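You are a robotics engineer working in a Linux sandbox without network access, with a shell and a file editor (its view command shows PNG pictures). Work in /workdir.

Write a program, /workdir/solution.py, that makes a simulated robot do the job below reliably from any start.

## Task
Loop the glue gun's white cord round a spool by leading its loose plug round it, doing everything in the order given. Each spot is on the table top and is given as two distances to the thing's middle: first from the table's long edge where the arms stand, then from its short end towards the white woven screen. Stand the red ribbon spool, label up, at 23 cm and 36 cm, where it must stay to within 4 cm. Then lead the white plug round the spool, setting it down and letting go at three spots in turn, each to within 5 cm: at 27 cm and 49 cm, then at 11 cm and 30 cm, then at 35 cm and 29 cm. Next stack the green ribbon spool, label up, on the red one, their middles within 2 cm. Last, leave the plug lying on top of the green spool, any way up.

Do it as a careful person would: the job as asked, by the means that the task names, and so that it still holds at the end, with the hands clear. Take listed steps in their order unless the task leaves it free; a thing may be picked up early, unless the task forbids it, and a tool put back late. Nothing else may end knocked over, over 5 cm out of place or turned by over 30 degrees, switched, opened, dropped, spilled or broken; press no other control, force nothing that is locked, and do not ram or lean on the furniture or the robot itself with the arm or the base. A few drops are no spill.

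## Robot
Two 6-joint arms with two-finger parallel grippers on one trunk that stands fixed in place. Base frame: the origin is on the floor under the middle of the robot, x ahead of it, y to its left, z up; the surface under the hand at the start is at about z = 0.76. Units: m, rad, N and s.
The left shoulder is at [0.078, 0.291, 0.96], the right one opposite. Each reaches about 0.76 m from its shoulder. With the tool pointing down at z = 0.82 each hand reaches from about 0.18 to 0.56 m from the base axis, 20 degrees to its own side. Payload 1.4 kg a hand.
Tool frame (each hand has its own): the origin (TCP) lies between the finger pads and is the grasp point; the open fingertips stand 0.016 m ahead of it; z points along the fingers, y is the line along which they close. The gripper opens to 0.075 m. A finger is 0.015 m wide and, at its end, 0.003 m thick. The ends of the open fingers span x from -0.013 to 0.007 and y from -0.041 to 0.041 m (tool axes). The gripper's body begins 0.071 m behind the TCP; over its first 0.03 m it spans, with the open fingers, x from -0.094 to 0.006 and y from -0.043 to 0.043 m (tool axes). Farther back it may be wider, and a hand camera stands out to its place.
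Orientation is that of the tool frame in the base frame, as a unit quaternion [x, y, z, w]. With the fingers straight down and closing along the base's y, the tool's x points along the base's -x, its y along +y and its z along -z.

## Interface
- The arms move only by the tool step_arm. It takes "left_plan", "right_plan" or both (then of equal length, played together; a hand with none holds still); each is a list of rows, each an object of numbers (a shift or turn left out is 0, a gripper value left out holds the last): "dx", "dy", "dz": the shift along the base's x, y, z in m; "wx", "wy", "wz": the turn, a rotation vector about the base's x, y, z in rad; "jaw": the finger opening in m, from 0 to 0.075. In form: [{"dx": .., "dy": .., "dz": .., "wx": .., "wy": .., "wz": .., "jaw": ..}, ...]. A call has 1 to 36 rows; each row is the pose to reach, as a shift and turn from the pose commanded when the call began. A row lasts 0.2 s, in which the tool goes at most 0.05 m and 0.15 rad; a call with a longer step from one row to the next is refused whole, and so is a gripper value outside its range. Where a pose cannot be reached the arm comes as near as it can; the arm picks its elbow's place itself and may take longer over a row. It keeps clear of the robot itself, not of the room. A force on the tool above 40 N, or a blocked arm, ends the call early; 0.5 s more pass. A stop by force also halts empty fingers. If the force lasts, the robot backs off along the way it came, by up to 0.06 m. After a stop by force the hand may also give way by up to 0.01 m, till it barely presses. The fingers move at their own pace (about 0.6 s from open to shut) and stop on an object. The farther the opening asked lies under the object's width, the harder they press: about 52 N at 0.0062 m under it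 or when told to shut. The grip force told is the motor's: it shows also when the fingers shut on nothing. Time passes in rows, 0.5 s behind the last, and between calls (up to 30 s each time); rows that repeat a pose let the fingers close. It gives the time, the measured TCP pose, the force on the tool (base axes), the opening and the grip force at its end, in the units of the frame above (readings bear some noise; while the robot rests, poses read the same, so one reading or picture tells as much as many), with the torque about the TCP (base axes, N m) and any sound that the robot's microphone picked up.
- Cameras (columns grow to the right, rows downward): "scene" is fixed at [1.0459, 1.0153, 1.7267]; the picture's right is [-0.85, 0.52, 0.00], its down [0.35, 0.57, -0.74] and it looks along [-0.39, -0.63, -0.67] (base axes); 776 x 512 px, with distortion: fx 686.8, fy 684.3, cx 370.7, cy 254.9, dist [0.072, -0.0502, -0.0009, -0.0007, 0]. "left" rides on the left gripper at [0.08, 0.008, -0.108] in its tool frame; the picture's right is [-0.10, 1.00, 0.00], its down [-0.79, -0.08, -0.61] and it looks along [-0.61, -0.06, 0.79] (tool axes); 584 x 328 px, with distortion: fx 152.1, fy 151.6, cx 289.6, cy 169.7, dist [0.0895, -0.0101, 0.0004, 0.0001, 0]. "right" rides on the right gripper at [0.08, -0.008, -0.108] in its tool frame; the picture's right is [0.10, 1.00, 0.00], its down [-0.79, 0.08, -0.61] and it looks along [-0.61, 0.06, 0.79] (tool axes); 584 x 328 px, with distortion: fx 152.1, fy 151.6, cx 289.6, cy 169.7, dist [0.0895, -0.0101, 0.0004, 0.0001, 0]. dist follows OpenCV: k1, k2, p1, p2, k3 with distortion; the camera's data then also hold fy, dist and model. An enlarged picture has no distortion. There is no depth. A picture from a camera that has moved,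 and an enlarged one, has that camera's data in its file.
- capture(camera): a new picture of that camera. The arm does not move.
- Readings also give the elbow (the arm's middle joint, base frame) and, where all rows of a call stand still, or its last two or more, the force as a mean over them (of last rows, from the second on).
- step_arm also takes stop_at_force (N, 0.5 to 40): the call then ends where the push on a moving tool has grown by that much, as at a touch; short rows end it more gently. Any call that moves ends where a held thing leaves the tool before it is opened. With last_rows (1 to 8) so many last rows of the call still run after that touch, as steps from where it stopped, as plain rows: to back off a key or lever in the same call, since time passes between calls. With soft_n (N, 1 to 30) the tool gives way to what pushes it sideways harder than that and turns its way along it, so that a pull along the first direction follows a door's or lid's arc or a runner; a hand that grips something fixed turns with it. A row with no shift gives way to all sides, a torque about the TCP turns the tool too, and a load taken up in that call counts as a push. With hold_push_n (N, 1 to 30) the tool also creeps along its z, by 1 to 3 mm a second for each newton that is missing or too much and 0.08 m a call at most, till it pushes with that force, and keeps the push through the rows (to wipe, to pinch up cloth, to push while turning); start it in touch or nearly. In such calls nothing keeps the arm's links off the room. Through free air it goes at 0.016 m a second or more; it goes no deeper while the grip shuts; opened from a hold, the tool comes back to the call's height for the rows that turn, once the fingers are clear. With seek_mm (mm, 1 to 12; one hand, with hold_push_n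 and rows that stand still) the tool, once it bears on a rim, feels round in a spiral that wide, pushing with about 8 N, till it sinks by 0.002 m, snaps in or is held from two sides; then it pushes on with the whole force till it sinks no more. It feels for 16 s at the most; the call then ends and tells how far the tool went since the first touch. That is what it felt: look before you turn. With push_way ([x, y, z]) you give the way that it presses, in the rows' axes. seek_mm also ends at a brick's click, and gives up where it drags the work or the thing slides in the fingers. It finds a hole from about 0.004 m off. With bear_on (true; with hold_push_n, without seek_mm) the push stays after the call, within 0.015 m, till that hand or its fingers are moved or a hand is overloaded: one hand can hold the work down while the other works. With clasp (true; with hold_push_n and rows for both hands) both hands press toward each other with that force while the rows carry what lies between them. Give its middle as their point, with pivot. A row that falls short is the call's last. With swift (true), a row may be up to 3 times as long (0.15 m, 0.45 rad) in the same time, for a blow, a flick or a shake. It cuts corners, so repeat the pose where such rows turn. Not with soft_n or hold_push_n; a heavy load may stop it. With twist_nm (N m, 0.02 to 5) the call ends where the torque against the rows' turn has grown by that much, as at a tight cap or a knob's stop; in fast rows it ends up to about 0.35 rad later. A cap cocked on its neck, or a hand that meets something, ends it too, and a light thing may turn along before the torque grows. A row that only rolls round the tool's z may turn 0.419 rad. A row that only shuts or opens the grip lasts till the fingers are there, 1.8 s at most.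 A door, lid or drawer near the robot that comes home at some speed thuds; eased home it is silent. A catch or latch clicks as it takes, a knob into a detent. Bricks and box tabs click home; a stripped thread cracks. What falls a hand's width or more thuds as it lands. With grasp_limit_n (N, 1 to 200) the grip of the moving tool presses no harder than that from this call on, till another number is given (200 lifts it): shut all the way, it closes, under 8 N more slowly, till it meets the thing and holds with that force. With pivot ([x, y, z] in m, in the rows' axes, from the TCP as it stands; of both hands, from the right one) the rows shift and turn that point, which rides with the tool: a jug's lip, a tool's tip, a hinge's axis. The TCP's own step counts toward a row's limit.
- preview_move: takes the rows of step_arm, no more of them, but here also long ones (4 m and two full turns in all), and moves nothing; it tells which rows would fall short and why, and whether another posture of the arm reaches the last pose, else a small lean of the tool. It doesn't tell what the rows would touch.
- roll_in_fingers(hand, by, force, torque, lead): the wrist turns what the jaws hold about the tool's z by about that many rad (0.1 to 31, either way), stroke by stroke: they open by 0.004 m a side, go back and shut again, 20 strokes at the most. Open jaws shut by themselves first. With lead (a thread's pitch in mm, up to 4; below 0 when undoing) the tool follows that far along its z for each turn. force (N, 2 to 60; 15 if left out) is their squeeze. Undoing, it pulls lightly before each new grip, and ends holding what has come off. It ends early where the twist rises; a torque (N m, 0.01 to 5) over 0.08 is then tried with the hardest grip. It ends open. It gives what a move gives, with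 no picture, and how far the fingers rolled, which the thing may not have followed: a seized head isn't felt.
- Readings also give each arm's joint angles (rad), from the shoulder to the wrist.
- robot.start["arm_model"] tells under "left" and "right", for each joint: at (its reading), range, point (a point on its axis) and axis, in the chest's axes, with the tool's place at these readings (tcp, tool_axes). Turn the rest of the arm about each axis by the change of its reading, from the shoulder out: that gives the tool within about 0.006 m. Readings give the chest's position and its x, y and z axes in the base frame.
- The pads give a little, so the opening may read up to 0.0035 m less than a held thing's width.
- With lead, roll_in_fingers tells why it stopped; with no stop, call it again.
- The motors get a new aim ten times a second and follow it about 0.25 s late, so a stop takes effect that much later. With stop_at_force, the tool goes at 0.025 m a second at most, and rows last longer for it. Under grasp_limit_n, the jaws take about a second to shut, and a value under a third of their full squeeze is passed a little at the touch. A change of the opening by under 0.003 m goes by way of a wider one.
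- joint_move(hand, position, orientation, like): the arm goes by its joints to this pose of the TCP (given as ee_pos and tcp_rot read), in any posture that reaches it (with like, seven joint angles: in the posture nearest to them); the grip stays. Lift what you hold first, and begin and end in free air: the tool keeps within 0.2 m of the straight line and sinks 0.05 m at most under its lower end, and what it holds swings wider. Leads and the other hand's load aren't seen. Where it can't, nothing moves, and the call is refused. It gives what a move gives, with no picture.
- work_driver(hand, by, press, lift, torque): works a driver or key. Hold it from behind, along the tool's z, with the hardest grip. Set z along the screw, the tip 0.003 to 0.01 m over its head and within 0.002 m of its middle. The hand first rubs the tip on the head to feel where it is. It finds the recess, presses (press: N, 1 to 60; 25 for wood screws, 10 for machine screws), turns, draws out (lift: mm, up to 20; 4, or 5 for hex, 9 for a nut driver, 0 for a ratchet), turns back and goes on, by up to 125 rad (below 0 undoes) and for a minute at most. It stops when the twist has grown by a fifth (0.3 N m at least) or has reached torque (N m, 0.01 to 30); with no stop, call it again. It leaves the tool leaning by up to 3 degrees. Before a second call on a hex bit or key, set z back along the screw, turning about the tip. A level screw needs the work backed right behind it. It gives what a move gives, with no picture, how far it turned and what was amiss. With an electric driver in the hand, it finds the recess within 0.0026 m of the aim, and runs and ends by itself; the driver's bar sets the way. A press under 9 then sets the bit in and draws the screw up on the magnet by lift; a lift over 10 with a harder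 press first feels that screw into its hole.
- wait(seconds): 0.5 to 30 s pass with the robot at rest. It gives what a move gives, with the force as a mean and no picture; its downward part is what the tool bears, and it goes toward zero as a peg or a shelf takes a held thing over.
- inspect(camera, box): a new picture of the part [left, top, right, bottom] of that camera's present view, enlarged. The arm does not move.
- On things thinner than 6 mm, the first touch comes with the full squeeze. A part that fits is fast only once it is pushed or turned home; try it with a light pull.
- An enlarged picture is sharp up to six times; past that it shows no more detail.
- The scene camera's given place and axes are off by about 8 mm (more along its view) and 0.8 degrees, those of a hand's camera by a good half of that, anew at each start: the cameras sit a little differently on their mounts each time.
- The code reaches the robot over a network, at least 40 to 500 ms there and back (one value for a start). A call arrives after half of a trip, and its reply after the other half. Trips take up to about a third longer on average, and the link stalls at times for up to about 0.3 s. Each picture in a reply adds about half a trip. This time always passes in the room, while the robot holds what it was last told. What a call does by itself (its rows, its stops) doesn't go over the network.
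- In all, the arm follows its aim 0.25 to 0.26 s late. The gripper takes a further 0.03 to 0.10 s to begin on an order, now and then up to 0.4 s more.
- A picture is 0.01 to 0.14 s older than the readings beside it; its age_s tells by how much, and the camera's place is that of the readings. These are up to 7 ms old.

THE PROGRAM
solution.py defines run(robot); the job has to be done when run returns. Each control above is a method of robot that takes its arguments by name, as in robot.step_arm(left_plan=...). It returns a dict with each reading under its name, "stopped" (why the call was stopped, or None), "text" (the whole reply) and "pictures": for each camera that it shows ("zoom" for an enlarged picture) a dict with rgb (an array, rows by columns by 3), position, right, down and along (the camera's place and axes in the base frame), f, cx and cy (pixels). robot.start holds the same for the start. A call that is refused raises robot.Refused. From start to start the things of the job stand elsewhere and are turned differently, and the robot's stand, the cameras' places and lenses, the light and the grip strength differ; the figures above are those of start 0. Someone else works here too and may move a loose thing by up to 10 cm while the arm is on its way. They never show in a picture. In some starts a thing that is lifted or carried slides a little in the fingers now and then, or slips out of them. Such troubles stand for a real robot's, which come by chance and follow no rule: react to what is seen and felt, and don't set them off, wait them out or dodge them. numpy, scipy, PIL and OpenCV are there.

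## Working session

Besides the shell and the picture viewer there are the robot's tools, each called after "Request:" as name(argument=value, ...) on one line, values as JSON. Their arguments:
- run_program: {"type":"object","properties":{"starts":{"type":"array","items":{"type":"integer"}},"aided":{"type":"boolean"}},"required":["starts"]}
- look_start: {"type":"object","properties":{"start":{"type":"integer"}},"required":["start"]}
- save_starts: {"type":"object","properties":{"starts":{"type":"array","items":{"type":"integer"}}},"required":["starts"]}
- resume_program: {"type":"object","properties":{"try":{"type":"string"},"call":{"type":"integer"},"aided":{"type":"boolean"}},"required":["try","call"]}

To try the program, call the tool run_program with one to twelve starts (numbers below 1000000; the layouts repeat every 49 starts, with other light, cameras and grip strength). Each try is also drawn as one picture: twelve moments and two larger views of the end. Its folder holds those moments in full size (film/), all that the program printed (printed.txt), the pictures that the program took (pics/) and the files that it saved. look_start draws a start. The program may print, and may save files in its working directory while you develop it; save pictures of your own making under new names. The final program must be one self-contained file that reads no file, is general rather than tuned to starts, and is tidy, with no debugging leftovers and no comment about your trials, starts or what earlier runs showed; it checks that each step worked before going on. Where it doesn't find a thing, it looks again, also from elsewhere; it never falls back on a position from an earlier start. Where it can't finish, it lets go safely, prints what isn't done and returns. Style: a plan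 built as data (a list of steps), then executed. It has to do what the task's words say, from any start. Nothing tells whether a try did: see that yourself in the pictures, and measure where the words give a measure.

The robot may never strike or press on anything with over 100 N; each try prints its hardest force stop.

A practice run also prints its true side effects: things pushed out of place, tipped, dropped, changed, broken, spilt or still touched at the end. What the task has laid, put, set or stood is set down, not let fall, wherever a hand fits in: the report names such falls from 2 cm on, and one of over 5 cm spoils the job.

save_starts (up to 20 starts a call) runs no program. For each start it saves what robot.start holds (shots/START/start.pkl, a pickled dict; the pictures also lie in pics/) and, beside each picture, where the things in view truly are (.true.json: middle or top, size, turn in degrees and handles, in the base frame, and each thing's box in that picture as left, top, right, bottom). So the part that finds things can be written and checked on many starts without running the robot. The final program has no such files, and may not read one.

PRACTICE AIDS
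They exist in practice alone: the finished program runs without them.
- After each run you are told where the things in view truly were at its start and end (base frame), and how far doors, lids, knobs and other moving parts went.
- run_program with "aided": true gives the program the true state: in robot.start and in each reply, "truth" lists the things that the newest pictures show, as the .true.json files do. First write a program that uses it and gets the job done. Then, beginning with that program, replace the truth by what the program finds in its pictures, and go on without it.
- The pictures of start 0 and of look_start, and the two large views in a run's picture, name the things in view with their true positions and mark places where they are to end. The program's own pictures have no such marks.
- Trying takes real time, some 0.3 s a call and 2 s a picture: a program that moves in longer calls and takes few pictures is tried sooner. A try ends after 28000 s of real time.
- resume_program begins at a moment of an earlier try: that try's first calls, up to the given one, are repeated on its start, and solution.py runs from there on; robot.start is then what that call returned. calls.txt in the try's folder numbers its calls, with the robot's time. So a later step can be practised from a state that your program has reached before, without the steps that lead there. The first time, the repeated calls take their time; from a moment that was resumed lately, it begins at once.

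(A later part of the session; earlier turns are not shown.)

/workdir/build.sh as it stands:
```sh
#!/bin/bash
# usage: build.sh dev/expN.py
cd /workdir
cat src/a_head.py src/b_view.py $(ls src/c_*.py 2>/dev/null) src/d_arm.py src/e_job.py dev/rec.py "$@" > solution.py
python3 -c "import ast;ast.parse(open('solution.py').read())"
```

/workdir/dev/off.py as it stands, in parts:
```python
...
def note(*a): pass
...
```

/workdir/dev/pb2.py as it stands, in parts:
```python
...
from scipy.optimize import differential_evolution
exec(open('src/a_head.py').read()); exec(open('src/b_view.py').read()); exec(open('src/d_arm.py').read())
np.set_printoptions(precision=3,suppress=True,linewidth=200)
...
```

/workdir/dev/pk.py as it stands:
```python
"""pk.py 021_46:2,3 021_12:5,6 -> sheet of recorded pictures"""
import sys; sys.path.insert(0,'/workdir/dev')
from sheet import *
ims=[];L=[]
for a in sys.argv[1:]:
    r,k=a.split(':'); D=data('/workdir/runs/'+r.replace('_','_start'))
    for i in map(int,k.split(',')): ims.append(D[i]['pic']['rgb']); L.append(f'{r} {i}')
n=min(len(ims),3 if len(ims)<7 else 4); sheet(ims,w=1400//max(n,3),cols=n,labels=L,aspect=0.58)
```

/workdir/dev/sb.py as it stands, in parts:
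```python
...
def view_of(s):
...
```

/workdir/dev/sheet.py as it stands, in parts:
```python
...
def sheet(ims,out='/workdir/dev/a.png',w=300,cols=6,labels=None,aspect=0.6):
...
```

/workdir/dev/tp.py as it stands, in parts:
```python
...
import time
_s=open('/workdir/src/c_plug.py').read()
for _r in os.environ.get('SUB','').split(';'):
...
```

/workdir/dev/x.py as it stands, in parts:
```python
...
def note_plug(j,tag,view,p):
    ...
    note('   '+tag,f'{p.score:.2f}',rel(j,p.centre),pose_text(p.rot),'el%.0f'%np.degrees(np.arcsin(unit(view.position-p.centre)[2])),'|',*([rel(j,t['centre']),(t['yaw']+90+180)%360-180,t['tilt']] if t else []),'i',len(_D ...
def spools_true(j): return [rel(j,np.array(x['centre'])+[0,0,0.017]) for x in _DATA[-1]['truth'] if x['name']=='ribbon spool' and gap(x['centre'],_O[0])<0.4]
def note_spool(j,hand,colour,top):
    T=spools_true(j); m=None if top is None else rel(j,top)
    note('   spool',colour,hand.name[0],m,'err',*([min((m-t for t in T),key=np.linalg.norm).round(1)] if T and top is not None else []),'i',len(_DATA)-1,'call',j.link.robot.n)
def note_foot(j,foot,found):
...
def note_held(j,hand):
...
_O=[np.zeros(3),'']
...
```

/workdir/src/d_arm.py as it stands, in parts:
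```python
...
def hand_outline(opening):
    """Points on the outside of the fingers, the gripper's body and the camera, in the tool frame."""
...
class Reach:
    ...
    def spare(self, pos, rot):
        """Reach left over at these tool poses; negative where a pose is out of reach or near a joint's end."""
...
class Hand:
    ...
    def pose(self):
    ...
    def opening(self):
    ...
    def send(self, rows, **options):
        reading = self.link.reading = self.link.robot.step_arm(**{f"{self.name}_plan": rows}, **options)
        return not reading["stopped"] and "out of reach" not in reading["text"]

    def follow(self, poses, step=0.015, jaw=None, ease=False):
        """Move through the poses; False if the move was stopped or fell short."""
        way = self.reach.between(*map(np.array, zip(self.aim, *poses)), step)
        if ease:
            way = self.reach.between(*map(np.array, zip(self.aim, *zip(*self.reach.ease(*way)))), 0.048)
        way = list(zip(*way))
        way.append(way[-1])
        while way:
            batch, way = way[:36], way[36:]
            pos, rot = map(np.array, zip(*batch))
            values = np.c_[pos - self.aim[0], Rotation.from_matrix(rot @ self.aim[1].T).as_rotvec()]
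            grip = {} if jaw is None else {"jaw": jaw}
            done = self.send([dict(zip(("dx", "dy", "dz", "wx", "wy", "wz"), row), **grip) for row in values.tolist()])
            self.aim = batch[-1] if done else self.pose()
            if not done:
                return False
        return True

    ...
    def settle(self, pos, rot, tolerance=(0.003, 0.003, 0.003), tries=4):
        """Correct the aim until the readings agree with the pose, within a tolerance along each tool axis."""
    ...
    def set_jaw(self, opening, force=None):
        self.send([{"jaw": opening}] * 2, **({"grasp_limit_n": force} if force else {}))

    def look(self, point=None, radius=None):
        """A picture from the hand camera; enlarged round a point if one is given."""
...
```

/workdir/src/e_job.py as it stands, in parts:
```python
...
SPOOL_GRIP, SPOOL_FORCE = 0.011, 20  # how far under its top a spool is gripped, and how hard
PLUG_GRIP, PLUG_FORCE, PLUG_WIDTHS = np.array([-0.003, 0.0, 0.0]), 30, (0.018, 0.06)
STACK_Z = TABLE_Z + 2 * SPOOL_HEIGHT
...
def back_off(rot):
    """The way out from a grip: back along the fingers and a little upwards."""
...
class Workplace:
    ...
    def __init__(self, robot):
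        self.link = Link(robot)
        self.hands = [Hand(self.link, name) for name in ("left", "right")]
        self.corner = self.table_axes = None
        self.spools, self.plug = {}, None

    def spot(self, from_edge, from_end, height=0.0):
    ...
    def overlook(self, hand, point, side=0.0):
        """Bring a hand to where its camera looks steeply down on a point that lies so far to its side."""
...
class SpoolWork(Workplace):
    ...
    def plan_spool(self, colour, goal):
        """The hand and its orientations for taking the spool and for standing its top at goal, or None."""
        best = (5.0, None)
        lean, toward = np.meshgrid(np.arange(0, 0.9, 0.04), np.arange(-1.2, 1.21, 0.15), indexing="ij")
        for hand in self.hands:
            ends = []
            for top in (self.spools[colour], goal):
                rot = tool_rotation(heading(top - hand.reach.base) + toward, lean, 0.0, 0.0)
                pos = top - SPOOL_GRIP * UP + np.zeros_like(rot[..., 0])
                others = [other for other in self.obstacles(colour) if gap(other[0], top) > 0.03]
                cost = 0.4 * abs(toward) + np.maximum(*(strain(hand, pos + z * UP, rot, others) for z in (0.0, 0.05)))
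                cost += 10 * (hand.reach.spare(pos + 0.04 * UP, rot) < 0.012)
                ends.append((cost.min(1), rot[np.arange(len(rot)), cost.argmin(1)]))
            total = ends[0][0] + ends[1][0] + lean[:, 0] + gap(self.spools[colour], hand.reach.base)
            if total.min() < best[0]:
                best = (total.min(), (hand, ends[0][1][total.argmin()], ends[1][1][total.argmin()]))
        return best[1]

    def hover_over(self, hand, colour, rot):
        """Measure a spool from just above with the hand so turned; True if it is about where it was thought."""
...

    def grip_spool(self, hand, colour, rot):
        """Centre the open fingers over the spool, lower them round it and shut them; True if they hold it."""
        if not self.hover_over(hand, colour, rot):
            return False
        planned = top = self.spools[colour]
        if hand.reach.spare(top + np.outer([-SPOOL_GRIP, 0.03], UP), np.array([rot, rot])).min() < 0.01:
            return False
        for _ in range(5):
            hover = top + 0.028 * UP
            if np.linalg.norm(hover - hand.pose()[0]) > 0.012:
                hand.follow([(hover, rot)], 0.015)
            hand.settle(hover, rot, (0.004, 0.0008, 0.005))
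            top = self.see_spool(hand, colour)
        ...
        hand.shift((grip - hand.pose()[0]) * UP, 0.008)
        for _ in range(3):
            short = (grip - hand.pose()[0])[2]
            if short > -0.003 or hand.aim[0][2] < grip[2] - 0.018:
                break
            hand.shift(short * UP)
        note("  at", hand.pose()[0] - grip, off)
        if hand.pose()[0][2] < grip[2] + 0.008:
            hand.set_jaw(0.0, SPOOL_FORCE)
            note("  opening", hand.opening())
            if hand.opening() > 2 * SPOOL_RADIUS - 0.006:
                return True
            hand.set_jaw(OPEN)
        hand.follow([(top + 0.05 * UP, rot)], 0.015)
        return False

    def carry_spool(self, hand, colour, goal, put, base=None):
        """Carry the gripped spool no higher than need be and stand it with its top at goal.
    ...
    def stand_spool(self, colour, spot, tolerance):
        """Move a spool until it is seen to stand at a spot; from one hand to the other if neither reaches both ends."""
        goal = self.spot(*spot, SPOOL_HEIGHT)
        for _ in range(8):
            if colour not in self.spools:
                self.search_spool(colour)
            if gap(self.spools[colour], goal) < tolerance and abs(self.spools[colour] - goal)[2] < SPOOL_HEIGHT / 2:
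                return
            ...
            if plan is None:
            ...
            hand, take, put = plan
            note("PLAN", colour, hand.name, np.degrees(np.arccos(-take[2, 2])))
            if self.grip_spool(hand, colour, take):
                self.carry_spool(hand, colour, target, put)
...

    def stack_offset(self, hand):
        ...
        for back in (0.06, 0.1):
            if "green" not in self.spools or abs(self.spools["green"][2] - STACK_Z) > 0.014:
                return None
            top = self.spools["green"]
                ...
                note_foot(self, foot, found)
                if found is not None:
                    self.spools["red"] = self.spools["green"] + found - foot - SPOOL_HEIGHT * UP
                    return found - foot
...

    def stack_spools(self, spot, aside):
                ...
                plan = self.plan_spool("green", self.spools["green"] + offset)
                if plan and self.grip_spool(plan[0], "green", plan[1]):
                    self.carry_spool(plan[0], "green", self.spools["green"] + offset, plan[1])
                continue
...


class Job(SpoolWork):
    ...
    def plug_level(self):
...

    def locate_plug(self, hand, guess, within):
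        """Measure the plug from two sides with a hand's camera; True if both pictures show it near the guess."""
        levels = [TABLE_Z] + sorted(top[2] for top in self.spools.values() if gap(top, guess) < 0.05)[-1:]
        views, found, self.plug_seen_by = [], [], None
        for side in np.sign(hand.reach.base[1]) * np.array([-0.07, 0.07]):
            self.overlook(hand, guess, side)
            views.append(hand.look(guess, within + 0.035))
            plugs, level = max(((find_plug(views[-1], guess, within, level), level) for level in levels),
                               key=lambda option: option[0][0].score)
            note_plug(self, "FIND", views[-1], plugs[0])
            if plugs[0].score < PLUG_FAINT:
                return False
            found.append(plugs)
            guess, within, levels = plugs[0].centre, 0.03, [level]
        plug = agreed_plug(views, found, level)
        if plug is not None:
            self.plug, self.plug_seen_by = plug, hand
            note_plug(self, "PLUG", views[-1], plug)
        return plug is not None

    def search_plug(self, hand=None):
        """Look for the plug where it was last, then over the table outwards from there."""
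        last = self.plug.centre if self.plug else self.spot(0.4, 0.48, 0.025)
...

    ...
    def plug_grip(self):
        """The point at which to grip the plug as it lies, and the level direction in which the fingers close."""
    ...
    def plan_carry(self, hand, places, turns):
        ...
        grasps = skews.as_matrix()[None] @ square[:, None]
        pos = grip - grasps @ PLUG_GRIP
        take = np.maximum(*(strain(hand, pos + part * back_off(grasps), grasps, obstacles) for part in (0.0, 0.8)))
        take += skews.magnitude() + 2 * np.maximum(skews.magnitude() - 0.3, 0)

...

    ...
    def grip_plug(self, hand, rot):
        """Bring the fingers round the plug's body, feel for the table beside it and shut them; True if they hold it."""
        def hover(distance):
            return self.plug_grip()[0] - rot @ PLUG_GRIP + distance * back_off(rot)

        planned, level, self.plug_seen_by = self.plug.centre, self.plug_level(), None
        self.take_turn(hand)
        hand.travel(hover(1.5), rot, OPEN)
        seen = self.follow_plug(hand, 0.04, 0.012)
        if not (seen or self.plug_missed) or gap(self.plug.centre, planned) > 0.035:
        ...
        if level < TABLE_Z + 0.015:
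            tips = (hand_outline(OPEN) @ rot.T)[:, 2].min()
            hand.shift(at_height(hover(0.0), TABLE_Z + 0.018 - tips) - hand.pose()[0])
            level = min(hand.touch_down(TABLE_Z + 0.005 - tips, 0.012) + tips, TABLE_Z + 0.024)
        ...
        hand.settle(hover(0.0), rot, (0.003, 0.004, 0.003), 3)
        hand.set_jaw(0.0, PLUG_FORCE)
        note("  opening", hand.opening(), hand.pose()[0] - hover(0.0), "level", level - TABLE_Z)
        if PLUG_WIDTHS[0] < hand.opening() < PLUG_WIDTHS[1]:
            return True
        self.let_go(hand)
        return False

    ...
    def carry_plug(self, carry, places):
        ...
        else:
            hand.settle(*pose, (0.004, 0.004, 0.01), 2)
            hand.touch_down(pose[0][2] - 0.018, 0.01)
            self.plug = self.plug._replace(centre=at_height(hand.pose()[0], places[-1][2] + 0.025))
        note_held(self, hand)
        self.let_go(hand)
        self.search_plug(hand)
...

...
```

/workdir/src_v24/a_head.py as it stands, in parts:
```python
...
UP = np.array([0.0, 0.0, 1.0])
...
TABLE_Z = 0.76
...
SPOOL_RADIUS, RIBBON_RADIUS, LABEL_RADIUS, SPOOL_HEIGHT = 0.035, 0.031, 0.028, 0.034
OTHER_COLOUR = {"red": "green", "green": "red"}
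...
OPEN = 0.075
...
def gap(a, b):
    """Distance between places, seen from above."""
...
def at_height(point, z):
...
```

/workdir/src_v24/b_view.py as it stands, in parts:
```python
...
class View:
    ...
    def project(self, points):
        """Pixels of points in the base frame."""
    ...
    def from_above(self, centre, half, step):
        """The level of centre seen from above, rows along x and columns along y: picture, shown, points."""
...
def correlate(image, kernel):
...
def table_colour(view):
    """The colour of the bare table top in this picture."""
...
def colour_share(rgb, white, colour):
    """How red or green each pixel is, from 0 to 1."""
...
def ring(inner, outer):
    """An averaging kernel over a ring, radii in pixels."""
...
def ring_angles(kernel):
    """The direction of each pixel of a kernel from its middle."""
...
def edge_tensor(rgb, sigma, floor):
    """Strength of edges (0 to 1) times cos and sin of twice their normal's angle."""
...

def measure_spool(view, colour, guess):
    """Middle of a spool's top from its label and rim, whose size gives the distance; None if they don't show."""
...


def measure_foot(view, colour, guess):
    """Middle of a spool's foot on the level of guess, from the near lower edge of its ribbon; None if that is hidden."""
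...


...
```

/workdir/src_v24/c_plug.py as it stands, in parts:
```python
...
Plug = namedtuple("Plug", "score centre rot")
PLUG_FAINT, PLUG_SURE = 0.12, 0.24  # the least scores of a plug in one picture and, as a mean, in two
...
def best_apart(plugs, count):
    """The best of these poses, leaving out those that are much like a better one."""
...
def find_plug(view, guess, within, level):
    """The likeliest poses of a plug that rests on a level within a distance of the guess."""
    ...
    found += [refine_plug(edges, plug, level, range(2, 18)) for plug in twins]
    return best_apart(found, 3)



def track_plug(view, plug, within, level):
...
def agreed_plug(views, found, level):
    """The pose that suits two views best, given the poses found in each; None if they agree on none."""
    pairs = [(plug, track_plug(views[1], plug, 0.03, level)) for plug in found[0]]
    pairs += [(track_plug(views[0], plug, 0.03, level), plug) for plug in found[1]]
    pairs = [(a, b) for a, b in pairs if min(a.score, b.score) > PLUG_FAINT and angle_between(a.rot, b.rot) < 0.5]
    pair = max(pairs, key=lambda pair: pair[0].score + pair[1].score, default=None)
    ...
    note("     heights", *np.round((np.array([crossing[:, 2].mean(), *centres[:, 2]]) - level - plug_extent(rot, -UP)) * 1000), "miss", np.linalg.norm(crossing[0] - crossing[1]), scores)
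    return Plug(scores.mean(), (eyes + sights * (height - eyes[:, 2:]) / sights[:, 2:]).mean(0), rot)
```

```bash
cd /workdir && for s in 72 76; do grep "STEP lay" -A75 runs/025_start$s/log.txt | grep -v "heights\|WAY [012]" | cut -c1-130 | head -52; done
```

```text
STEP lay the plug on the green spool call 308
  plan left 0.28 [-40.  -0.  -0.  -0.]
  plan right 11.5517 [-46.  -0.  -0.  34.]
   spool green l [-0.7 -1.3  5.9] err [ 0.8  0.7 -0.9] i 64 call 311
   TRACK 0.35 [14.7  5.7  2.1] -38/-3/-0 el34 | [14.3  5.1  2. ] -40.0 7 i 65 call 314
  down -0.0108 0.0005 -0.0123
   TRACK 0.43 [16.5  4.1  2.2] -28/10/-1 el7 | [14.3  5.1  2. ] -40.0 7 i 66 call 327
  opening 0.0297 [-0.001   0.0004 -0.0009] level -0.0058
   WAY 3 l [-2.7 -0.4 11.3] off [ 0.5 -0.2  0.3] 1 0.0297
   WAY 4 l [-2.2 -0.6 10.9] off [ 0.   0.  -0.3] 0 0.0297
  down 0.0007 0.0006 -0.0098
   HELD [-1.7 -0.8  8.9] 0.03
end.h plug [-1.1 -2.3  8.8] -33.0 9 [-1.7 -1.7  1.7] [-1.5 -2.   5.1] call 343 t 536.7
   FIND 0.66 [ 1.1 -4.3  3.1] -16/-14/-0 el69 | [ 0.2 -2.8  8.7] -18.0 25 i 68 call 349
   FIND -0.06 [ 0.8 -3.8  2. ] 178/-39/-49 el72 | [ 0.2 -2.8  8.7] -18.0 25 i 69 call 352
   FIND 0.36 [ 1.  -2.2  9. ] -18/-25/0 el46 | [ 0.2 -2.8  8.7] -18.0 25 i 70 call 355
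   FIND 0.79 [ 1.1 -1.9  8. ] -20/-18/-2 el70 | [ 0.2 -2.8  8.7] -18.0 25 i 71 call 358
   PLUG 0.58 [ 1.  -2.3  8.7] -19/-20/-2 el70 | [ 0.2 -2.8  8.7] -18.0 25 i 71 call 358
   spool green l [-1.3 -1.1  6.3] err [ 0.2  0.9 -0.5] i 72 call 361
   spool green l [-0.8 -1.4  5.8] err [ 0.7  0.6 -1. ] i 73 call 364
   FOOT [-0.6  0.5  0. ] [-1.7 -1.7  3.4] [-1.5 -2.   6.8] i 74
   FIND 0.68 [ 0.8 -3.9  3.9] -15/-16/-1 el71 | [ 0.2 -2.8  8.7] -18.0 25 i 75 call 368
   FIND -0.01 [ 0.1 -4.6  3.6] 168/-44/-47 el75 | [ 0.2 -2.8  8.7] -18.0 25 i 76 call 371
   FIND 0.66 [ 0.8 -3.8  4.2] -16/-17/0 el70 | [ 0.2 -2.8  8.7] -18.0 25 i 77 call 374
   FIND 0.27 [ 3.3 -2.6  4.2] -22/-8/-6 el65 | [ 0.2 -2.8  8.7] -18.0 25 i 78 call 377
   PLUG 0.47 [ 2.3 -3.5  2.9] -17/-14/-1 el68 | [ 0.2 -2.8  8.7] -18.0 25 i 78 call 377
  plan left 0.3436 [-17. -11.  -6.  -0.]
  plan right 2.9119 [-40.  -6.  17.  34.]
   spool green l [-1.  -1.1  6.1] err [ 0.5  0.9 -0.7] i 79 call 380
   TRACK 0.23 [ 2. -3.  8.] -18/-16/-2 el41 | [ 0.2 -2.8  8.7] -18.0 25 i 80 call 382
  down 0.0001 0.001 -0.0166
   TRACK -0.31 [ 6.3 -6.5  3.7] -15/9/8 el25 | [-0.1 -2.7  8.2] -19.0 50 i 81 call 392
  opening 0.0022 [-0.0008 -0.0004  0.0035] level 0.0051
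   spool green l [-1.6 -1.1  6.6] err [ 0.1  0.9 -0.2] i 82 call 400
   spool green l [-0.9 -1.3  5.7] err [ 0.8  0.7 -1.1] i 83 call 403
   FOOT [-0.6  0.5  0. ] [-1.8 -1.7  3.4] [-1.7 -2.   6.8] i 84
   FIND 0.04 [ 6.2 -5.9  3.7] -12/-47/-13 el68 | [-0.7 -2.4  8.5] -26.0 36 i 85 call 407
   FIND 0.20 [-1.1 -3.5  4.7] -19/-30/-3 el67 | [-0.7 -2.4  8.5] -26.0 36 i 86 call 409
   FIND 0.19 [ 2.8 -2.2  3.9] -28/-14/-5 el63 | [-0.7 -2.4  8.5] -26.0 36 i 87 call 412
   FIND 0.18 [-0.9 -3.   5.2] -15/-19/-3 el68 | [-0.7 -2.4  8.5] -26.0 36 i 88 call 415
   FIND 0.17 [ 3.7 -3.   2.2] -22/-4/-27 el63 | [-0.7 -2.4  8.5] -26.0 36 i 89 call 418
   FIND 0.14 [-1.3 -3.3  4.5] -8/-1/-40 el65 | [-0.7 -2.4  8.5] -26.0 36 i 90 call 421
   FIND 0.03 [-1.7 -2.9  1.9] 99/-39/-63 el66 | [-0.7 -2.4  8.5] -26.0 36 i 91 call 424
   FIND 0.63 [-0.2 -2.4  6.7] -22/-27/1 el71 | [-0.7 -2.4  8.5] -26.0 36 i 92 call 427
   FIND 0.37 [ 0.3 -1.7  7.9] -27/-27/-2 el68 | [-0.7 -2.4  8.5] -26.0 36 i 93 call 430
   PLUG 0.52 [ 0.  -1.7  8.4] -23/-27/-1 el69 | [-0.7 -2.4  8.5] -26.0 36 i 93 call 430
  plan left 0.08 [-11.  -0.  -0.  -0.]
  plan right 1.2828 [-57.  11.   6.  34.]
   TRACK 0.41 [ 0.4 -1.7  8.4] -28/-35/-0 el56 | [-0.7 -2.4  8.5] -26.0 36 i 94 call 433
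   TRACK 0.36 [ 0.4 -1.8  8.6] -27/-36/0 el51 | [-0.7 -2.4  8.5] -26.0 36 i 95 call 436
  opening 0.0291 [ 0.0001  0.0004 -0.0057] level 0.0574
   WAY 3 l [-2.8 -0.5 11.5] off [ 0.4 -0.1 -0.2] 1 0.0291
STEP lay the plug on the green spool call 283
  plan left 0.86 [23. -0.  6. -0.]
  plan right 12.1777 [ 40.  29. -11.  -0.]
   spool green l [-0.5 -0.3  6. ] err [ 0.3  0.6 -0.8] i 60 call 286
   TRACK 0.75 [13.8  7.5  1.5] -145/-14/-2 el49 | [13.8  7.4  2. ] -145.0 17 i 61 call 289
  down 0.0057 0.0005 -0.0086
   TRACK 0.37 [14.5  7.5  1.8] -143/-20/-5 el32 | [13.8  7.4  2. ] -145.0 17 i 62 call 298
  opening 0.0291 [-0.0009  0.0003  0.0004] level 0.0107
   WAY 3 l [-1.2  0.4 11.5] off [ 0.5 -0.1  0. ] 1 0.0291
   WAY 4 l [-0.7  0.2 11.1] off [-0.   0.2 -0.5] 1 0.0291
  down 0.006 0.0015 -0.0092
   HELD [-0.6  0.2  9.4] 0.029
end.h plug [1.5 1.7 7.5] -141.0 20 [-0.8 -0.7  1.7] [-0.8 -0.9  5.1] call 311 t 500.0
   FIND 0.62 [1.2 1.6 2.6] -114/-2/22 el79 | [1.1 2.2 6.9] -113.0 0 i 64 call 317
   FIND 0.55 [4.  4.  3.8] -115/2/1 el55 | [1.1 2.2 6.9] -113.0 0 i 65 call 320
   PLUG 0.62 [2.8 2.9 3. ] -116/13/8 el59 | [1.1 2.2 6.9] -113.0 0 i 65 call 320
   spool green l [-0.9 -0.6  6.2] err [-0.1  0.3 -0.6] i 66 call 323
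   spool green l [ 1.1 -2.2  3.7] err [ 1.9 -1.5  0.3] i 67 call 326
   spool green l [ 1.1 -2.2  3.7] err [ 1.9 -1.5  0.3] i 68 call 327
   FOOT [-1.1  1.1  0. ] [-0.8 -0.7  3.4] [-0.8 -0.9  6.8] i 69
   FIND 0.66 [0.9 1.2 4.5] -114/9/19 el66 | [1.1 2.2 6.9] -113.0 0 i 70 call 331
   FIND 0.49 [4.1 3.8 3.9] -115/3/0 el54 | [1.1 2.2 6.9] -113.0 0 i 71 call 334
   PLUG 0.61 [1.6 2.4 6. ] -114/6/8 el57 | [1.1 2.2 6.9] -113.0 0 i 71 call 334
   spool green l [-0.8 -0.5  6.3] err [ 0.   0.4 -0.5] i 72 call 335
   spool green l [-0.9 -0.5  6.5] err [-0.1  0.4 -0.3] i 73 call 336
  on top? [ 0.0254  0.0288 -0.0052] 0.789
   spool green l [-0.9 -0.6  6.2] err [-0.1  0.3 -0.6] i 74 call 339
  plan left 0.1414 [ 0. -6. -6. -0.]
  plan right 0.5827 [ 52. -11.  -0.  -0.]
   TRACK 0.79 [0.3 1.7 5.4] -112/11/6 el64 | [1.1 2.2 6.9] -113.0 0 i 75 call 342
   TRACK 0.29 [0.9 2.2 6.7] -113/3/-3 el61 | [1.1 2.2 6.9] -113.0 0 i 76 call 344
  opening 0.066 [-0.0003 -0.0005 -0.002 ] level 0.029
   spool green l [-1.1 -0.3  6.2] err [ 0.   0.5 -0.6] i 77 call 353
   spool green l [ 0.8 -1.6  4. ] err [ 1.9 -1.   0.6] i 78 call 356
   FOOT [-1.1  1.   0. ] [-1.1 -0.6  3.4] [-1.1 -0.8  6.8] i 79
   FIND 0.53 [0.8 2.3 7.6] -108/-0/-2 el58 | [1.  2.4 6.9] -111.0 0 i 80 call 360
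   FIND 0.74 [1.3 2.9 6.1] -111/2/-12 el69 | [1.  2.4 6.9] -111.0 0 i 81 call 363
   PLUG 0.66 [1.  2.5 7. ] -110/1/-7 el69 | [1.  2.4 6.9] -111.0 0 i 81 call 363
   spool green l [-1.2 -0.2  6.1] err [-0.1  0.6 -0.7] i 82 call 364
  on top? [0.0215 0.0268 0.0094] 0.7997
   spool green l [-1.  -0.3  6.1] err [ 0.1  0.5 -0.7] i 83 call 367
  plan left 0.14 [ 6. -6. -0. -0.]
  plan right 0.4796 [52. -6. -0. -0.]
   TRACK 0.68 [1.  2.9 7.1] -109/-0/-6 el59 | [1.  2.4 6.9] -111.0 0 i 84 call 370
   TRACK 0.58 [1.2 2.9 7. ] -110/1/-6 el56 | [1.  2.4 6.9] -111.0 0 i 85 call 372
  opening 0.0295 [-0.0009  0.0017 -0.0036] level 0.0397
   WAY 3 l [-1.7  0.7 12.2] off [ 0.3 -0.3 -0.2] 1 0.0295
   WAY 4 l [-1.3  0.5 11.5] off [-0.2 -0.1 -0.6] 1 0.0295
  down -0.0066 0.0002 -0.0094
   HELD [-1.3  0.5  8.5] 0.029
end.h plug [-1.5  0.3  8.8] -108.0 2 [-1.1 -0.6  1.7] [-1.2 -0.8  5.1] call 388 t 642.5
   FIND 0.26 [-0.  -6.2  3.4] -99/-40/-2 el54 | [-1.4 -1.8  8.2] -96.0 50 i 87 call 394
```

```bash
cd /workdir && cat dev/stages.py; python3 dev/pk.py 025_76:61,62,63,64,67,87 025_66:35,50
```

```text
import sys; sys.path.insert(0,'/workdir/dev')
from sheet import *
import glob
for f in ('a_head','b_view'): exec(open(f'/workdir/src/{f}.py').read())
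ims=[];L=[]; tags=sys.argv[1].split(',')
for r in sum([sorted(glob.glob('/workdir/runs/'+a.replace('_','_start'))) for a in sys.argv[2:]],[]):
  D=data(r); l=open(r+'/log.txt').readline(); o=np.array(l[l.index('[')+1:l.index(']')].split(),float)
  for t in tags:
    d=[d for d in D if d['cam']=='scene' and d['tag']==t]
    if not d: ims.append(np.zeros((10,10,3))); L.append(''); continue
    d=d[-1]; v=View(d['pic']); im=v.rgb
    if not d['zoom']:
        c=v.project(o+[0.08,-0.08,0.02]).astype(int); im=np.pad(v.rgb,((200,200),(200,200),(0,0)))[c[1]+200-100:c[1]+200+100,c[0]+200-150:c[0]+200+150]
    ims.append(im); L.append(r.split('/')[-1].replace('start','')+' '+t)
n=len(tags) if len(tags)>2 else 6 if len(ims)>8 else 4
n=n if n<7 else (n+1)//2
sheet(ims,w=min(400,1900//n),cols=n,labels=L,aspect=0.66)
```

View /workdir/dev/a.png

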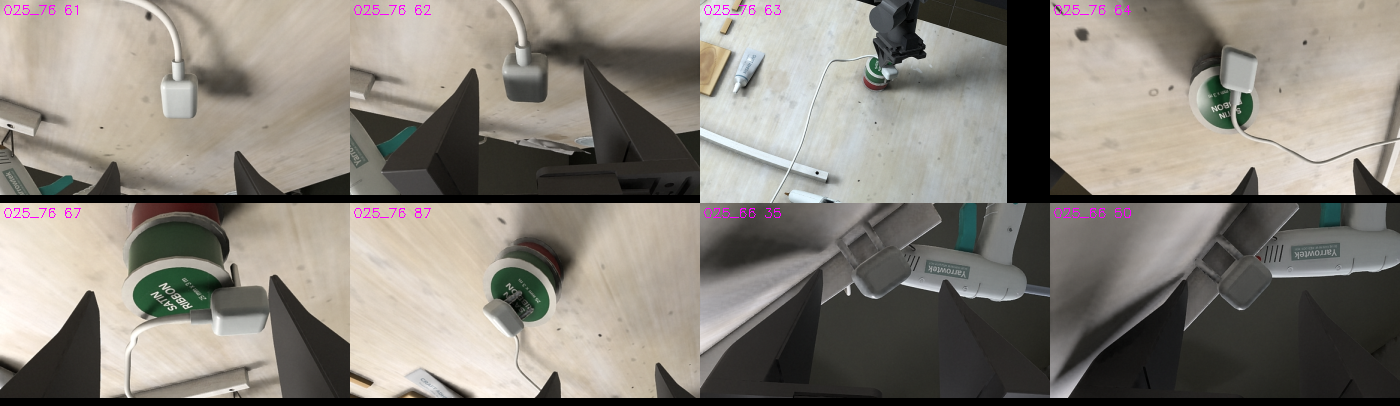

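```bash
cd /workdir && python3 - <<'E'
def sub(p,pairs):
    s=open(p).read()
    for a,b in pairs:
        assert s.count(a)==1,(p,a,s.count(a))
        s=s.replace(a,b)
    open(p,'w').write(s)
s=open('src/b_view.py').read()
a=s.index('def measure_spool'); b=s.index('def measure_foot')
s=s[:a]+'''def ribbon_band(eye, scale, step):
    """An averaging kernel over the ribbon that shows beside a spool's top, given the eye's place from that top."""
    drop, rim = 0.028 / (0.028 + eye[2] / scale), SPOOL_RADIUS * scale / step
    shift = eye[:2] * drop / step
    n = int(rim + min(abs(shift).max(), rim))
    x, y = np.mgrid[-n:n + 1, -n:n + 1]
    band = (np.hypot(x - shift[0], y - shift[1]) < RIBBON_RADIUS * scale * (1 - drop) / step - 2) & (np.hypot(x, y) > rim + 2)
    return band / max(band.sum(), 0.5 * rim ** 2)


def measure_spool(view, colour, guess):
    """Middle of a spool's top from its label, rim and ribbon, whose size gives the distance; None if they don't show."""
    step, white = 0.0007, table_colour(view)
    rgb, shown, points = view.from_above(guess, 0.075, step)
    cos2, sin2 = (part * shown for part in edge_tensor(rgb, 1.2, 0.02))
    share = (colour_share(rgb, white, colour) - 2 * colour_share(rgb, white, OTHER_COLOUR[colour])) * shown
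    unlike_rim = abs(share) + np.clip((0.45 - (rgb / white).mean(2)) / 0.2, 0, 1) * shown
    best, top = 0.58, None
    for scale in np.arange(0.76, 1.28, 0.012):
        label, rim = LABEL_RADIUS * scale / step, SPOOL_RADIUS * scale / step
        score = correlate(0.3 * share + 0.2 * ~shown, ring(label - 5, label - 2))
        score += 0.3 * correlate(share, ribbon_band(view.position - guess, scale, step))
        score -= 0.5 * correlate(unlike_rim, ring(label + 2, rim - 2))
        for radius, weight in ((label, 0.6), (rim, 0.4)):
            kernel = ring(radius - 0.7, radius + 0.7)
            angle = 2 * ring_angles(kernel)
            score += weight * (correlate(cos2, kernel * np.cos(angle)) + correlate(sin2, kernel * np.sin(angle)))
        if score.max() > best:
            middle = points[np.unravel_index(score.argmax(), score.shape)]
            best, top = score.max(), view.position + (middle - view.position) / scale
    measure_spool.best = best  # DEV
    return top


'''+s[b:]
open('src/b_view.py','w').write(s)
sub('src/d_arm.py',[
('''        return not reading["stopped"] and "out of reach" not in reading["text"]
''','''        if reading["stopped"] or "out of reach" in reading["text"]:
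            self.aim = self.pose()
            return False
        return True
'''),
('''            done = self.send([dict(zip(("dx", "dy", "dz", "wx", "wy", "wz"), row), **grip) for row in values.tolist()])
            self.aim = batch[-1] if done else self.pose()
            if not done:
                return False
''','''            if not self.send([dict(zip(("dx", "dy", "dz", "wx", "wy", "wz"), row), **grip) for row in values.tolist()]):
                return False
            self.aim = batch[-1]
'''),
('''        self.send([{"jaw": opening}] * 2,''','''        return self.send([{"jaw": opening}] * 2,'''),
])
sub('src/c_plug.py',[
('''    """The pose that suits two views best, given the poses found in each; None if they agree on none."""''',
 '''    """The pose that suits two views best, given the poses found in each; None if they agree on none.

    Its score is the lower, the farther the lines of sight cross from where a plug on this level would be.
    """'''),
('''    return Plug(scores.mean(), (eyes''','''    score = scores.mean() - 10 * max(abs(seen[0] - resting) - 0.015, 0.0)
    return Plug(score, (eyes'''),
('''    return best_apart(found, 3)


''','''    return best_apart(found, 3)

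'''),
])
s=open('src/e_job.py').read()
a=s.index('    def locate_plug'); b=s.index('    def search_plug')
s=s[:a]+'''    def locate_plug(self, hand, guess, within):
        """Measure the plug from two sides with a hand's camera; True if both pictures show it near the guess."""
        levels = [TABLE_Z] + sorted(top[2] for top in self.spools.values() if gap(top, guess) < within + 0.02)[-1:]
        side, self.plug_seen_by = 0.07 * np.sign(hand.reach.base[1]), None
        self.overlook(hand, guess, -side)
        first = hand.look(guess, within + 0.035)
        found = [(level, find_plug(first, guess, within, level)) for level in levels]
        note_plugs(self, "FIND", first, [plugs[0] for _, plugs in found])
        found = [(level, plugs) for level, plugs in found if plugs[0].score > PLUG_FAINT]
        if not found:
            return False
        middle = np.mean([plugs[0].centre for _, plugs in found], axis=0)
        self.overlook(hand, middle, side)
        second = hand.look(middle, 0.045 + 0.02 * len(found))
        agreed = [agreed_plug([first, second], [plugs, find_plug(second, plugs[0].centre, 0.03, level)], level)
                  for level, plugs in found]
        note_plugs(self, "PLUG", second, agreed)
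        if any(agreed):
            self.plug, self.plug_seen_by = max(filter(None, agreed), key=lambda plug: plug.score), hand
        return any(agreed)

'''+s[b:]
open('src/e_job.py','w').write(s)
sub('src/e_job.py',[
('''            hand.set_jaw(0.0, SPOOL_FORCE)
            note("  opening", hand.opening())
            if hand.opening() > 2 * SPOOL_RADIUS - 0.006:
                return True
''','''            if hand.set_jaw(0.0, SPOOL_FORCE) and hand.opening() > 2 * SPOOL_RADIUS - 0.006:
                note("  opening", hand.opening())
                return True
            note("  opening BAD", hand.opening())
'''),
('''        self.spools, self.plug = {}, None
''','''        self.spools, self.plug, self.failed_grasps = {}, None, []

    def mistrust(self, hand, rot):
        """A cost for orientations like those in which this hand has lately failed to grip."""
        return sum(0.7 * ((rot * old).sum((-1, -2)) > 2.8) for user, old in self.failed_grasps if user is hand)
'''),
('''                cost += 10 * (hand.reach.spare(pos + 0.04 * UP, rot) < 0.012)
''','''                cost += 10 * (hand.reach.spare(pos + 0.04 * UP, rot) < 0.012) + self.mistrust(hand, rot)
'''),
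('''    def grip_spool(self, hand, colour, rot):
        """Centre the open fingers over the spool, lower them round it and shut them; True if they hold it."""
        if not self.hover_over(hand, colour, rot):
            return False
''','''    def take_spool(self, hand, colour, rot):
        """Try to grip a spool, and keep in mind how that went; True if the hand holds it."""
        held = self.hover_over(hand, colour, rot) and self.grip_spool(hand, colour, rot)
        self.failed_grasps = [] if held else self.failed_grasps + [(hand, rot)]
        return held

    def grip_spool(self, hand, colour, rot):
        """Centre the open fingers over the spool, lower them round it and shut them; True if they hold it."""
'''),
('if self.grip_spool(hand, colour, take):','if self.take_spool(hand, colour, take):'),
('if plan and self.grip_spool(plan[0], "green", plan[1]):','if plan and self.take_spool(plan[0], "green", plan[1]):'),
('''and self.grip_spool(plan[0], "green", plan[1]):
                self.carry_spool(plan[0], "green", self.spools["red"] + SPOOL_HEIGHT * UP, plan[2], base="red")''',
'''and self.take_spool(plan[0], "green", plan[1]):
                base = "red" if attempt < 3 else None
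                self.carry_spool(plan[0], "green", self.spools["red"] + SPOOL_HEIGHT * UP, plan[2], base)'''),
('''        pos = grip - grasps @ PLUG_GRIP
''','''        pos = grip - grasps @ PLUG_GRIP + max(TABLE_Z - self.plug_level(), 0.0) * UP
'''),
('''        def hover(distance):
            return self.plug_grip()[0] - rot @ PLUG_GRIP + distance * back_off(rot)

        planned, level, self.plug_seen_by = self.plug.centre, self.plug_level(), None
''','''        def hover(distance):
            grip = self.plug_grip()[0] - rot @ PLUG_GRIP
            return at_height(grip, max(grip[2], level - tips + 0.001)) + distance * back_off(rot)

        planned, level, self.plug_seen_by = self.plug.centre, self.plug_level(), None
        tips = (hand_outline(OPEN) @ rot.T)[:, 2].min()
'''),
('''            tips = (hand_outline(OPEN) @ rot.T)[:, 2].min()
            hand.shift(at''','''            hand.shift(at'''),
('''        hand.set_jaw(0.0, PLUG_FORCE)
        note("  opening", hand.opening(), hand.pose()[0] - hover(0.0), "level", level - TABLE_Z)
        if PLUG_WIDTHS[0] < hand.opening() < PLUG_WIDTHS[1]:
            return True
''','''        shut = hand.set_jaw(0.0, PLUG_FORCE)
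        note("  opening", hand.opening(), hand.pose()[0] - hover(0.0), "level", level - TABLE_Z)
        if shut and PLUG_WIDTHS[0] < hand.opening() < PLUG_WIDTHS[1]:
            note_inhand(self, hand, "grip")
            return True
'''),
('''            hand.settle(*pose, (0.004, 0.004, 0.01), 2)
''','''            hand.settle(*pose, (0.004, 0.004, 0.01), 2)
            note_inhand(self, hand, "over")
'''),
('''        note_held(self, hand)
''','''        note_inhand(self, hand, "down")
        note_held(self, hand)
'''),
])
sub('dev/x.py',[
('def spools_true','''def note_plugs(j,tag,view,ps):
    for p in ps:
        if p is None: note('   '+tag,'none i',len(_DATA)-1)
        else: note_plug(j,tag,view,p)
def note_inhand(j,hand,tag):
    v=hand.look(hand.pose()[0],0.05); pos,rot=hand.pose(); t=_TRUTH.get('plug'); d=_DATA[-1]
    d['tag']='inhand '+tag; d['belief']=tuple(j.plug); d['bias']=hand.bias.copy(); d['shift']=v.position-d['pic']['position']; d['step']=_O[1]; d['spools']=dict(j.spools)
    if t: note('   INHAND',tag,np.round((np.array(t['centre'])-pos)@rot*100,1),(t['yaw']+270)%360-180,t['tilt'],round(hand.opening(),4),'i',len(_DATA)-1)
def spools_true'''),
("'err',*(","'%.2f'%measure_spool.best,'err',*("),
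])
sub('src/e_job.py',[('np.degrees(np.arccos(-take[2, 2]))','np.degrees(np.arccos(np.clip(-take[2, 2], -1, 1)))')])
E
cat > dev/sb3.py <<'E'
from sb import *
res=[]
for k,s in enumerate(S):
    hard=s['old'] is None or np.hypot(*s['old'][:2])>2.2
    if not hard and k%8: continue
    t=time.time(); v=view_of(s); top=measure_spool(v,s['colour'],s['guess']); b=measure_spool.best; dt=time.time()-t
    e=None if top is None else np.round((top-s['true'])*100,1)
    if hard or top is None or np.hypot(*e[:2])>2.2: print(s['name'],e,'%.2f'%b,end=' | ')
    else: res.append(b)
print(np.percentile(res,[0,5,10,50]),dt)
E
cd dev; python3 sb3.py
```

```text
023_37:16 [-1.6 -2.8  1. ] 0.67 | 023_37:17 [-1.8 -2.3  1.8] 0.96 | 023_37:18 [-1.8 -3.   1.6] 0.97 | 023_37:19 [-1.8 -3.   1.7] 0.99 | 023_37:20 [-1.8 -3.   1.5] 1.07 | 023_37:21 [-1.8 -3.   1.5] 1.08 | 023_37:22 [-1.8 -3.   1.5] 1.08 | 024_22:57 [ 0.1 -1.5 -1.1] 0.70 | 024_22:59 [ 0.1 -1.5 -1.1] 0.67 | 024_37:23 [-0.6 -2.2  0.3] 1.21 | 024_37:24 [0.6 0.3 0.4] 1.24 | 024_37:64 [0.7 0.1 0.4] 1.23 | 024_37:65 [0.4 0.1 0.3] 1.21 | 024_39:97 [-0.2  0.7 -0.2] 1.03 | 024_43:139 None 0.58 | 025_65:17 None 0.58 | 025_65:18 [-0.6 -1.1  0.8] 0.60 | 025_65:19 None 0.58 | 025_65:20 [-0.6 -0.9  0.7] 0.58 | 025_65:21 [-0.6 -0.8  0.7] 0.58 | 025_65:22 None 0.58 | 025_65:23 None 0.58 | 025_65:24 [-0.7 -1.   0.8] 0.58 | 025_65:25 None 0.58 | 025_65:26 [-0.7 -0.9  0.8] 0.58 | 025_65:27 None 0.58 | 025_65:28 [-0.7 -0.9  0.7] 0.60 | 025_65:29 None 0.58 | 025_65:30 [-0.8 -1.   0.8] 0.61 | 025_65:31 None 0.58 | 025_65:32 [-0.7 -1.2  0.7] 0.60 | 025_65:33 None 0.58 | 025_65:34 None 0.58 | 025_65:35 None 0.58 | 025_76:67 [ 0.8  0.1 -2.1] 0.96 | 025_76:68 [ 0.6  0.3 -1.9] 0.97 | 025_82:63 [ 0.7 -0.   0.7] 0.76 | 025_82:65 [ 0.7 -0.1  0.7] 0.74 | 025_82:74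 [ 0.8 -0.2  0.5] 0.76 | 025_82:76 [ 0.8 -0.4  0.3] 0.71 | 025_82:85 [ 0.8 -0.2  0.5] 0.75 | 025_82:87 [ 0.7 -0.   0.6] 0.70 | 025_82:96 [ 0.8 -0.3  0.5] 0.77 | 025_82:98 [ 0.8 -0.3  0.5] 0.74 | 025_82:107 [ 0.8 -0.3  0.5] 0.76 | 025_82:109 [ 0.8 -0.3  0.5] 0.71 | 025_82:118 [ 0.9 -0.4  0.3] 0.75 | 025_82:120 [ 0.8 -0.2  0.5] 0.72 | 025_82:129 [ 0.8 -0.2  0.5] 0.74 | 025_82:131 [ 0.7 -0.   0.6] 0.70 | 025_84:22 [ 1.3 -1.8 -0.5] 1.24 | 025_95:59 [-1.1  0.2 -0.2] 0.64 | 025_95:61 None 0.58 | 025_95:70 [-1.  -0.  -0.3] 0.63 | 025_95:72 None 0.58 | 025_95:81 [-1.1  0.2 -0.2] 0.63 | 025_95:83 None 0.58 | 025_95:92 [-1.   0.3 -0.2] 0.69 | 025_95:94 [-1.   0.  -0.4] 0.59 | 025_95:103 [-1.1  0.5  0. ] 0.71 | 025_95:105 [-1.2  0.2 -0.2] 0.59 | 025_95:114 [-1.1  0.  -0.4] 0.70 | 025_95:116 [-1.1 -0.  -0.4] 0.61 | 025_95:125 [-1.1  0.2 -0.2] 0.64 | 025_95:127 None 0.58 | [0.76715481 0.8740924  0.90701318 1.23432326] 0.8723592758178711
```

```bash
cd /workdir && python3 - <<'E'
s=open('src/b_view.py').read()
a=s.index('        score = correlate(0.3 * share + 0.2'); b=s.index('        if score.max() > best:\n            middle')
s=s[:a]+'''        score = 0.3 * correlate(share, ring(label - 5, label - 2)) - 0.5 * correlate(unlike_rim, ring(label + 2, rim - 2))
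        for radius, weight in ((label, 0.6), (rim, 0.4)):
            kernel = ring(radius - 0.7, radius + 0.7)
            angle = 2 * ring_angles(kernel)
            score += weight * (correlate(cos2, kernel * np.cos(angle)) + correlate(sin2, kernel * np.sin(angle)))
        score /= np.maximum(correlate(shown, ring(label, rim)), 0.65)
        score += 0.3 * correlate(share, ribbon_band(view.position - guess, scale, step))
'''+s[b:]
s=s.replace('best, top = 0.58, None','best, top = 0.56, None')
open('src/b_view.py','w').write(s)
E
cd dev; python3 sb3.py; cat > sb4.py <<'E'
from sb import *
from sheet import sheet
ims=[];L=[]
for s in S:
    if s['name'] in sys.argv[1:]:
        v=view_of(s); top=measure_spool(v,s['colour'],s['guess']); im=v.rgb.copy(); im[v.clear==0]*=[1,0.6,0.6]
        if top is not None:
            a=np.linspace(0,6.283,40)
            for r in (LABEL_RADIUS,SPOOL_RADIUS):
                for p in v.project(top+r*np.c_[np.cos(a),np.sin(a),0*a]): cv2.circle(im,tuple(p.round().astype(int).tolist()),1,(255,0,255),-1)
        ims.append(im); L.append(s['name'])
sheet(ims,w=460,cols=3,labels=L)
E
python3 sb4.py 025_76:67 025_65:17 025_65:22 025_95:61 023_37:17 024_22:57
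```

```text
023_37:16 [-1.7 -2.7  1.1] 0.95 | 023_37:17 [-1.8 -2.3  1.8] 1.08 | 023_37:18 [-1.8 -3.   1.6] 1.08 | 023_37:19 [-1.8 -3.   1.7] 1.11 | 023_37:20 [-1.8 -3.   1.5] 1.19 | 023_37:21 [-1.8 -3.   1.5] 1.20 | 023_37:22 [-1.8 -3.   1.5] 1.20 | 024_22:57 [ 0.1 -1.8 -1.3] 0.81 | 024_22:59 [ 0.1 -1.5 -1.1] 0.78 | 024_37:23 [-0.7 -2.2  0.3] 1.21 | 024_37:24 [0.6 0.3 0.4] 1.24 | 024_37:64 [0.7 0.1 0.4] 1.23 | 024_37:65 [0.4 0.1 0.3] 1.21 | 024_39:97 [-0.2  0.7 -0.2] 1.03 | 024_43:139 None 0.56 | 025_65:17 [-0.3 -1.3  0.4] 0.70 | 025_65:18 [-0.6 -1.1  0.8] 0.85 | 025_65:19 [-0.7 -1.1  0.6] 0.73 | 025_65:20 [-0.6 -0.9  0.7] 0.82 | 025_65:21 [-0.6 -0.7  0.8] 0.84 | 025_65:22 [-0.5 -1.   0.8] 0.84 | 025_65:23 [-0.7 -0.9  0.9] 0.82 | 025_65:24 [-0.8 -1.   0.9] 0.84 | 025_65:25 [-0.6 -1.1  0.6] 0.77 | 025_65:26 [-0.7 -0.9  0.8] 0.82 | 025_65:27 [-0.7 -1.   0.9] 0.81 | 025_65:28 [-0.8 -0.9  0.8] 0.85 | 025_65:29 [-0.7 -1.1  0.9] 0.72 | 025_65:30 [-0.8 -1.   0.8] 0.86 | 025_65:31 [-0.7 -1.2  0.8] 0.70 | 025_65:32 [-0.8 -1.1  0.8] 0.83 | 025_65:33 [-0.7 -0.9  0.8] 0.79 | 025_65:34 [-0.6 -0.8  0.9] 0.80 | 025_65:35 [-0.6 -0.8  1. ] 0.83 | 025_76:67 [ 0.8  0.1 -2.1] 0.96 | 025_76:68 [ 0.6  0.3 -1.9] 0.97 | 025_82:63 [ 0.8 -0.2  0.5] 0.91 | 025_82:65 [ 0.8 -0.2  0.5] 0.89 | 025_82:74 [ 0.8 -0.2  0.5] 0.91 | 025_82:76 [ 0.8 -0.4  0.3] 0.86 | 025_82:85 [ 0.8 -0.2  0.5] 0.88 | 025_82:87 [ 0.7 -0.2  0.5] 0.83 | 025_82:96 [ 0.8 -0.3  0.5] 0.93 | 025_82:98 [ 0.8 -0.3  0.5] 0.90 | 025_82:107 [ 0.8 -0.3  0.5] 0.91 | 025_82:109 [ 0.8 -0.3  0.5] 0.86 | 025_82:118 [ 0.9 -0.4  0.3] 0.89 | 025_82:120 [ 0.8 -0.4  0.3] 0.87 | 025_82:129 [ 0.8 -0.2  0.5] 0.87 | 025_82:131 [ 0.8 -0.4  0.3] 0.83 | 025_84:22 [ 1.3 -1.8 -0.5] 1.24 | 025_95:59 [-1.1 -0.2 -0.5] 0.73 | 025_95:61 [-1.1 -0.  -0.4] 0.63 |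 025_95:70 [-1.  -0.  -0.3] 0.73 | 025_95:72 [-1.  -0.  -0.3] 0.60 | 025_95:81 [-1.1  0.2 -0.2] 0.71 | 025_95:83 [-1.  -0.2 -0.5] 0.67 | 025_95:92 [-1.1  0.  -0.4] 0.81 | 025_95:94 [-1.   0.  -0.4] 0.69 | 025_95:103 [-1.1  0.2 -0.2] 0.85 | 025_95:105 [-1.2  0.2 -0.2] 0.71 | 025_95:114 [-1.1  0.  -0.4] 0.83 | 025_95:116 [-1.1 -0.  -0.4] 0.74 | 025_95:125 [-1.1  0.2 -0.2] 0.74 | 025_95:127 [-1.1  0.6  0.2] 0.57 | [0.78819549 0.89630622 0.91063249 1.2346971 ] 1.084326982498169
```

View /workdir/dev/a.png

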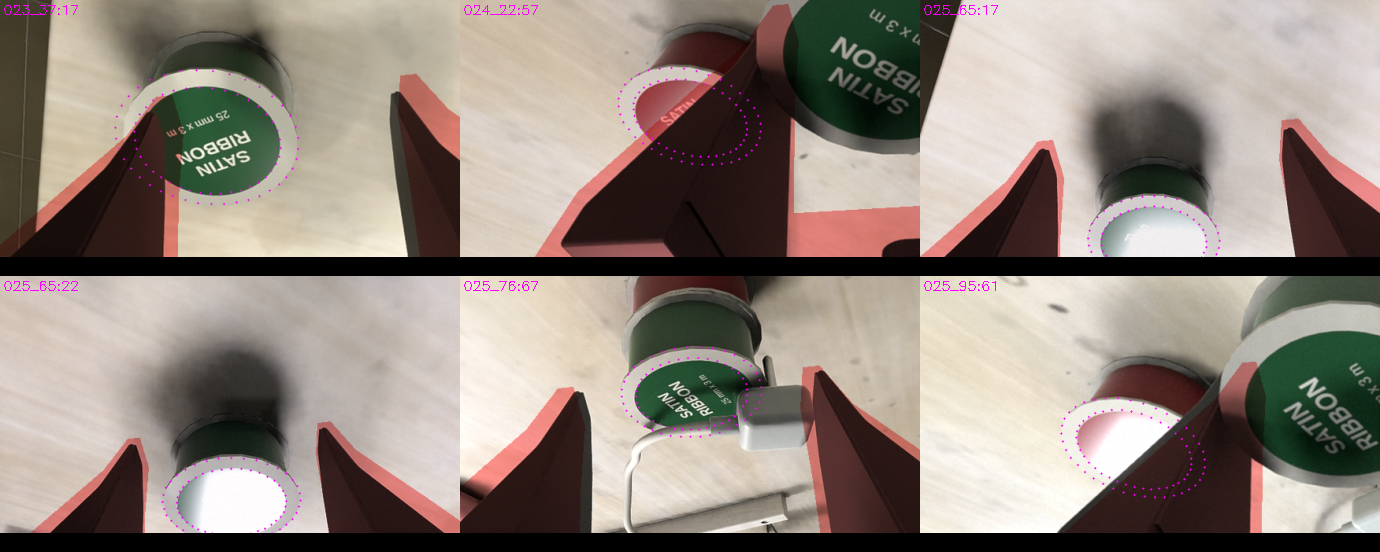

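```bash
cd /workdir && python3 - <<'E'
s=open('src/e_job.py').read()
s=s.replace('''abs(self.spools["green"][2] - STACK_Z) > 0.014:''','''self.spools["green"][2] < STACK_Z - 0.02:''')
s=s.replace('''                if found is not None:
                    self.spools["red"]''','''                if found is not None and gap(found, foot) < 0.04:
                    self.spools["red"]''')
open('src/e_job.py','w').write(s)
E
./build.sh dev/x.py && rm -rf runs/00* runs/01[0-7]*
```

```text
(no output)
```

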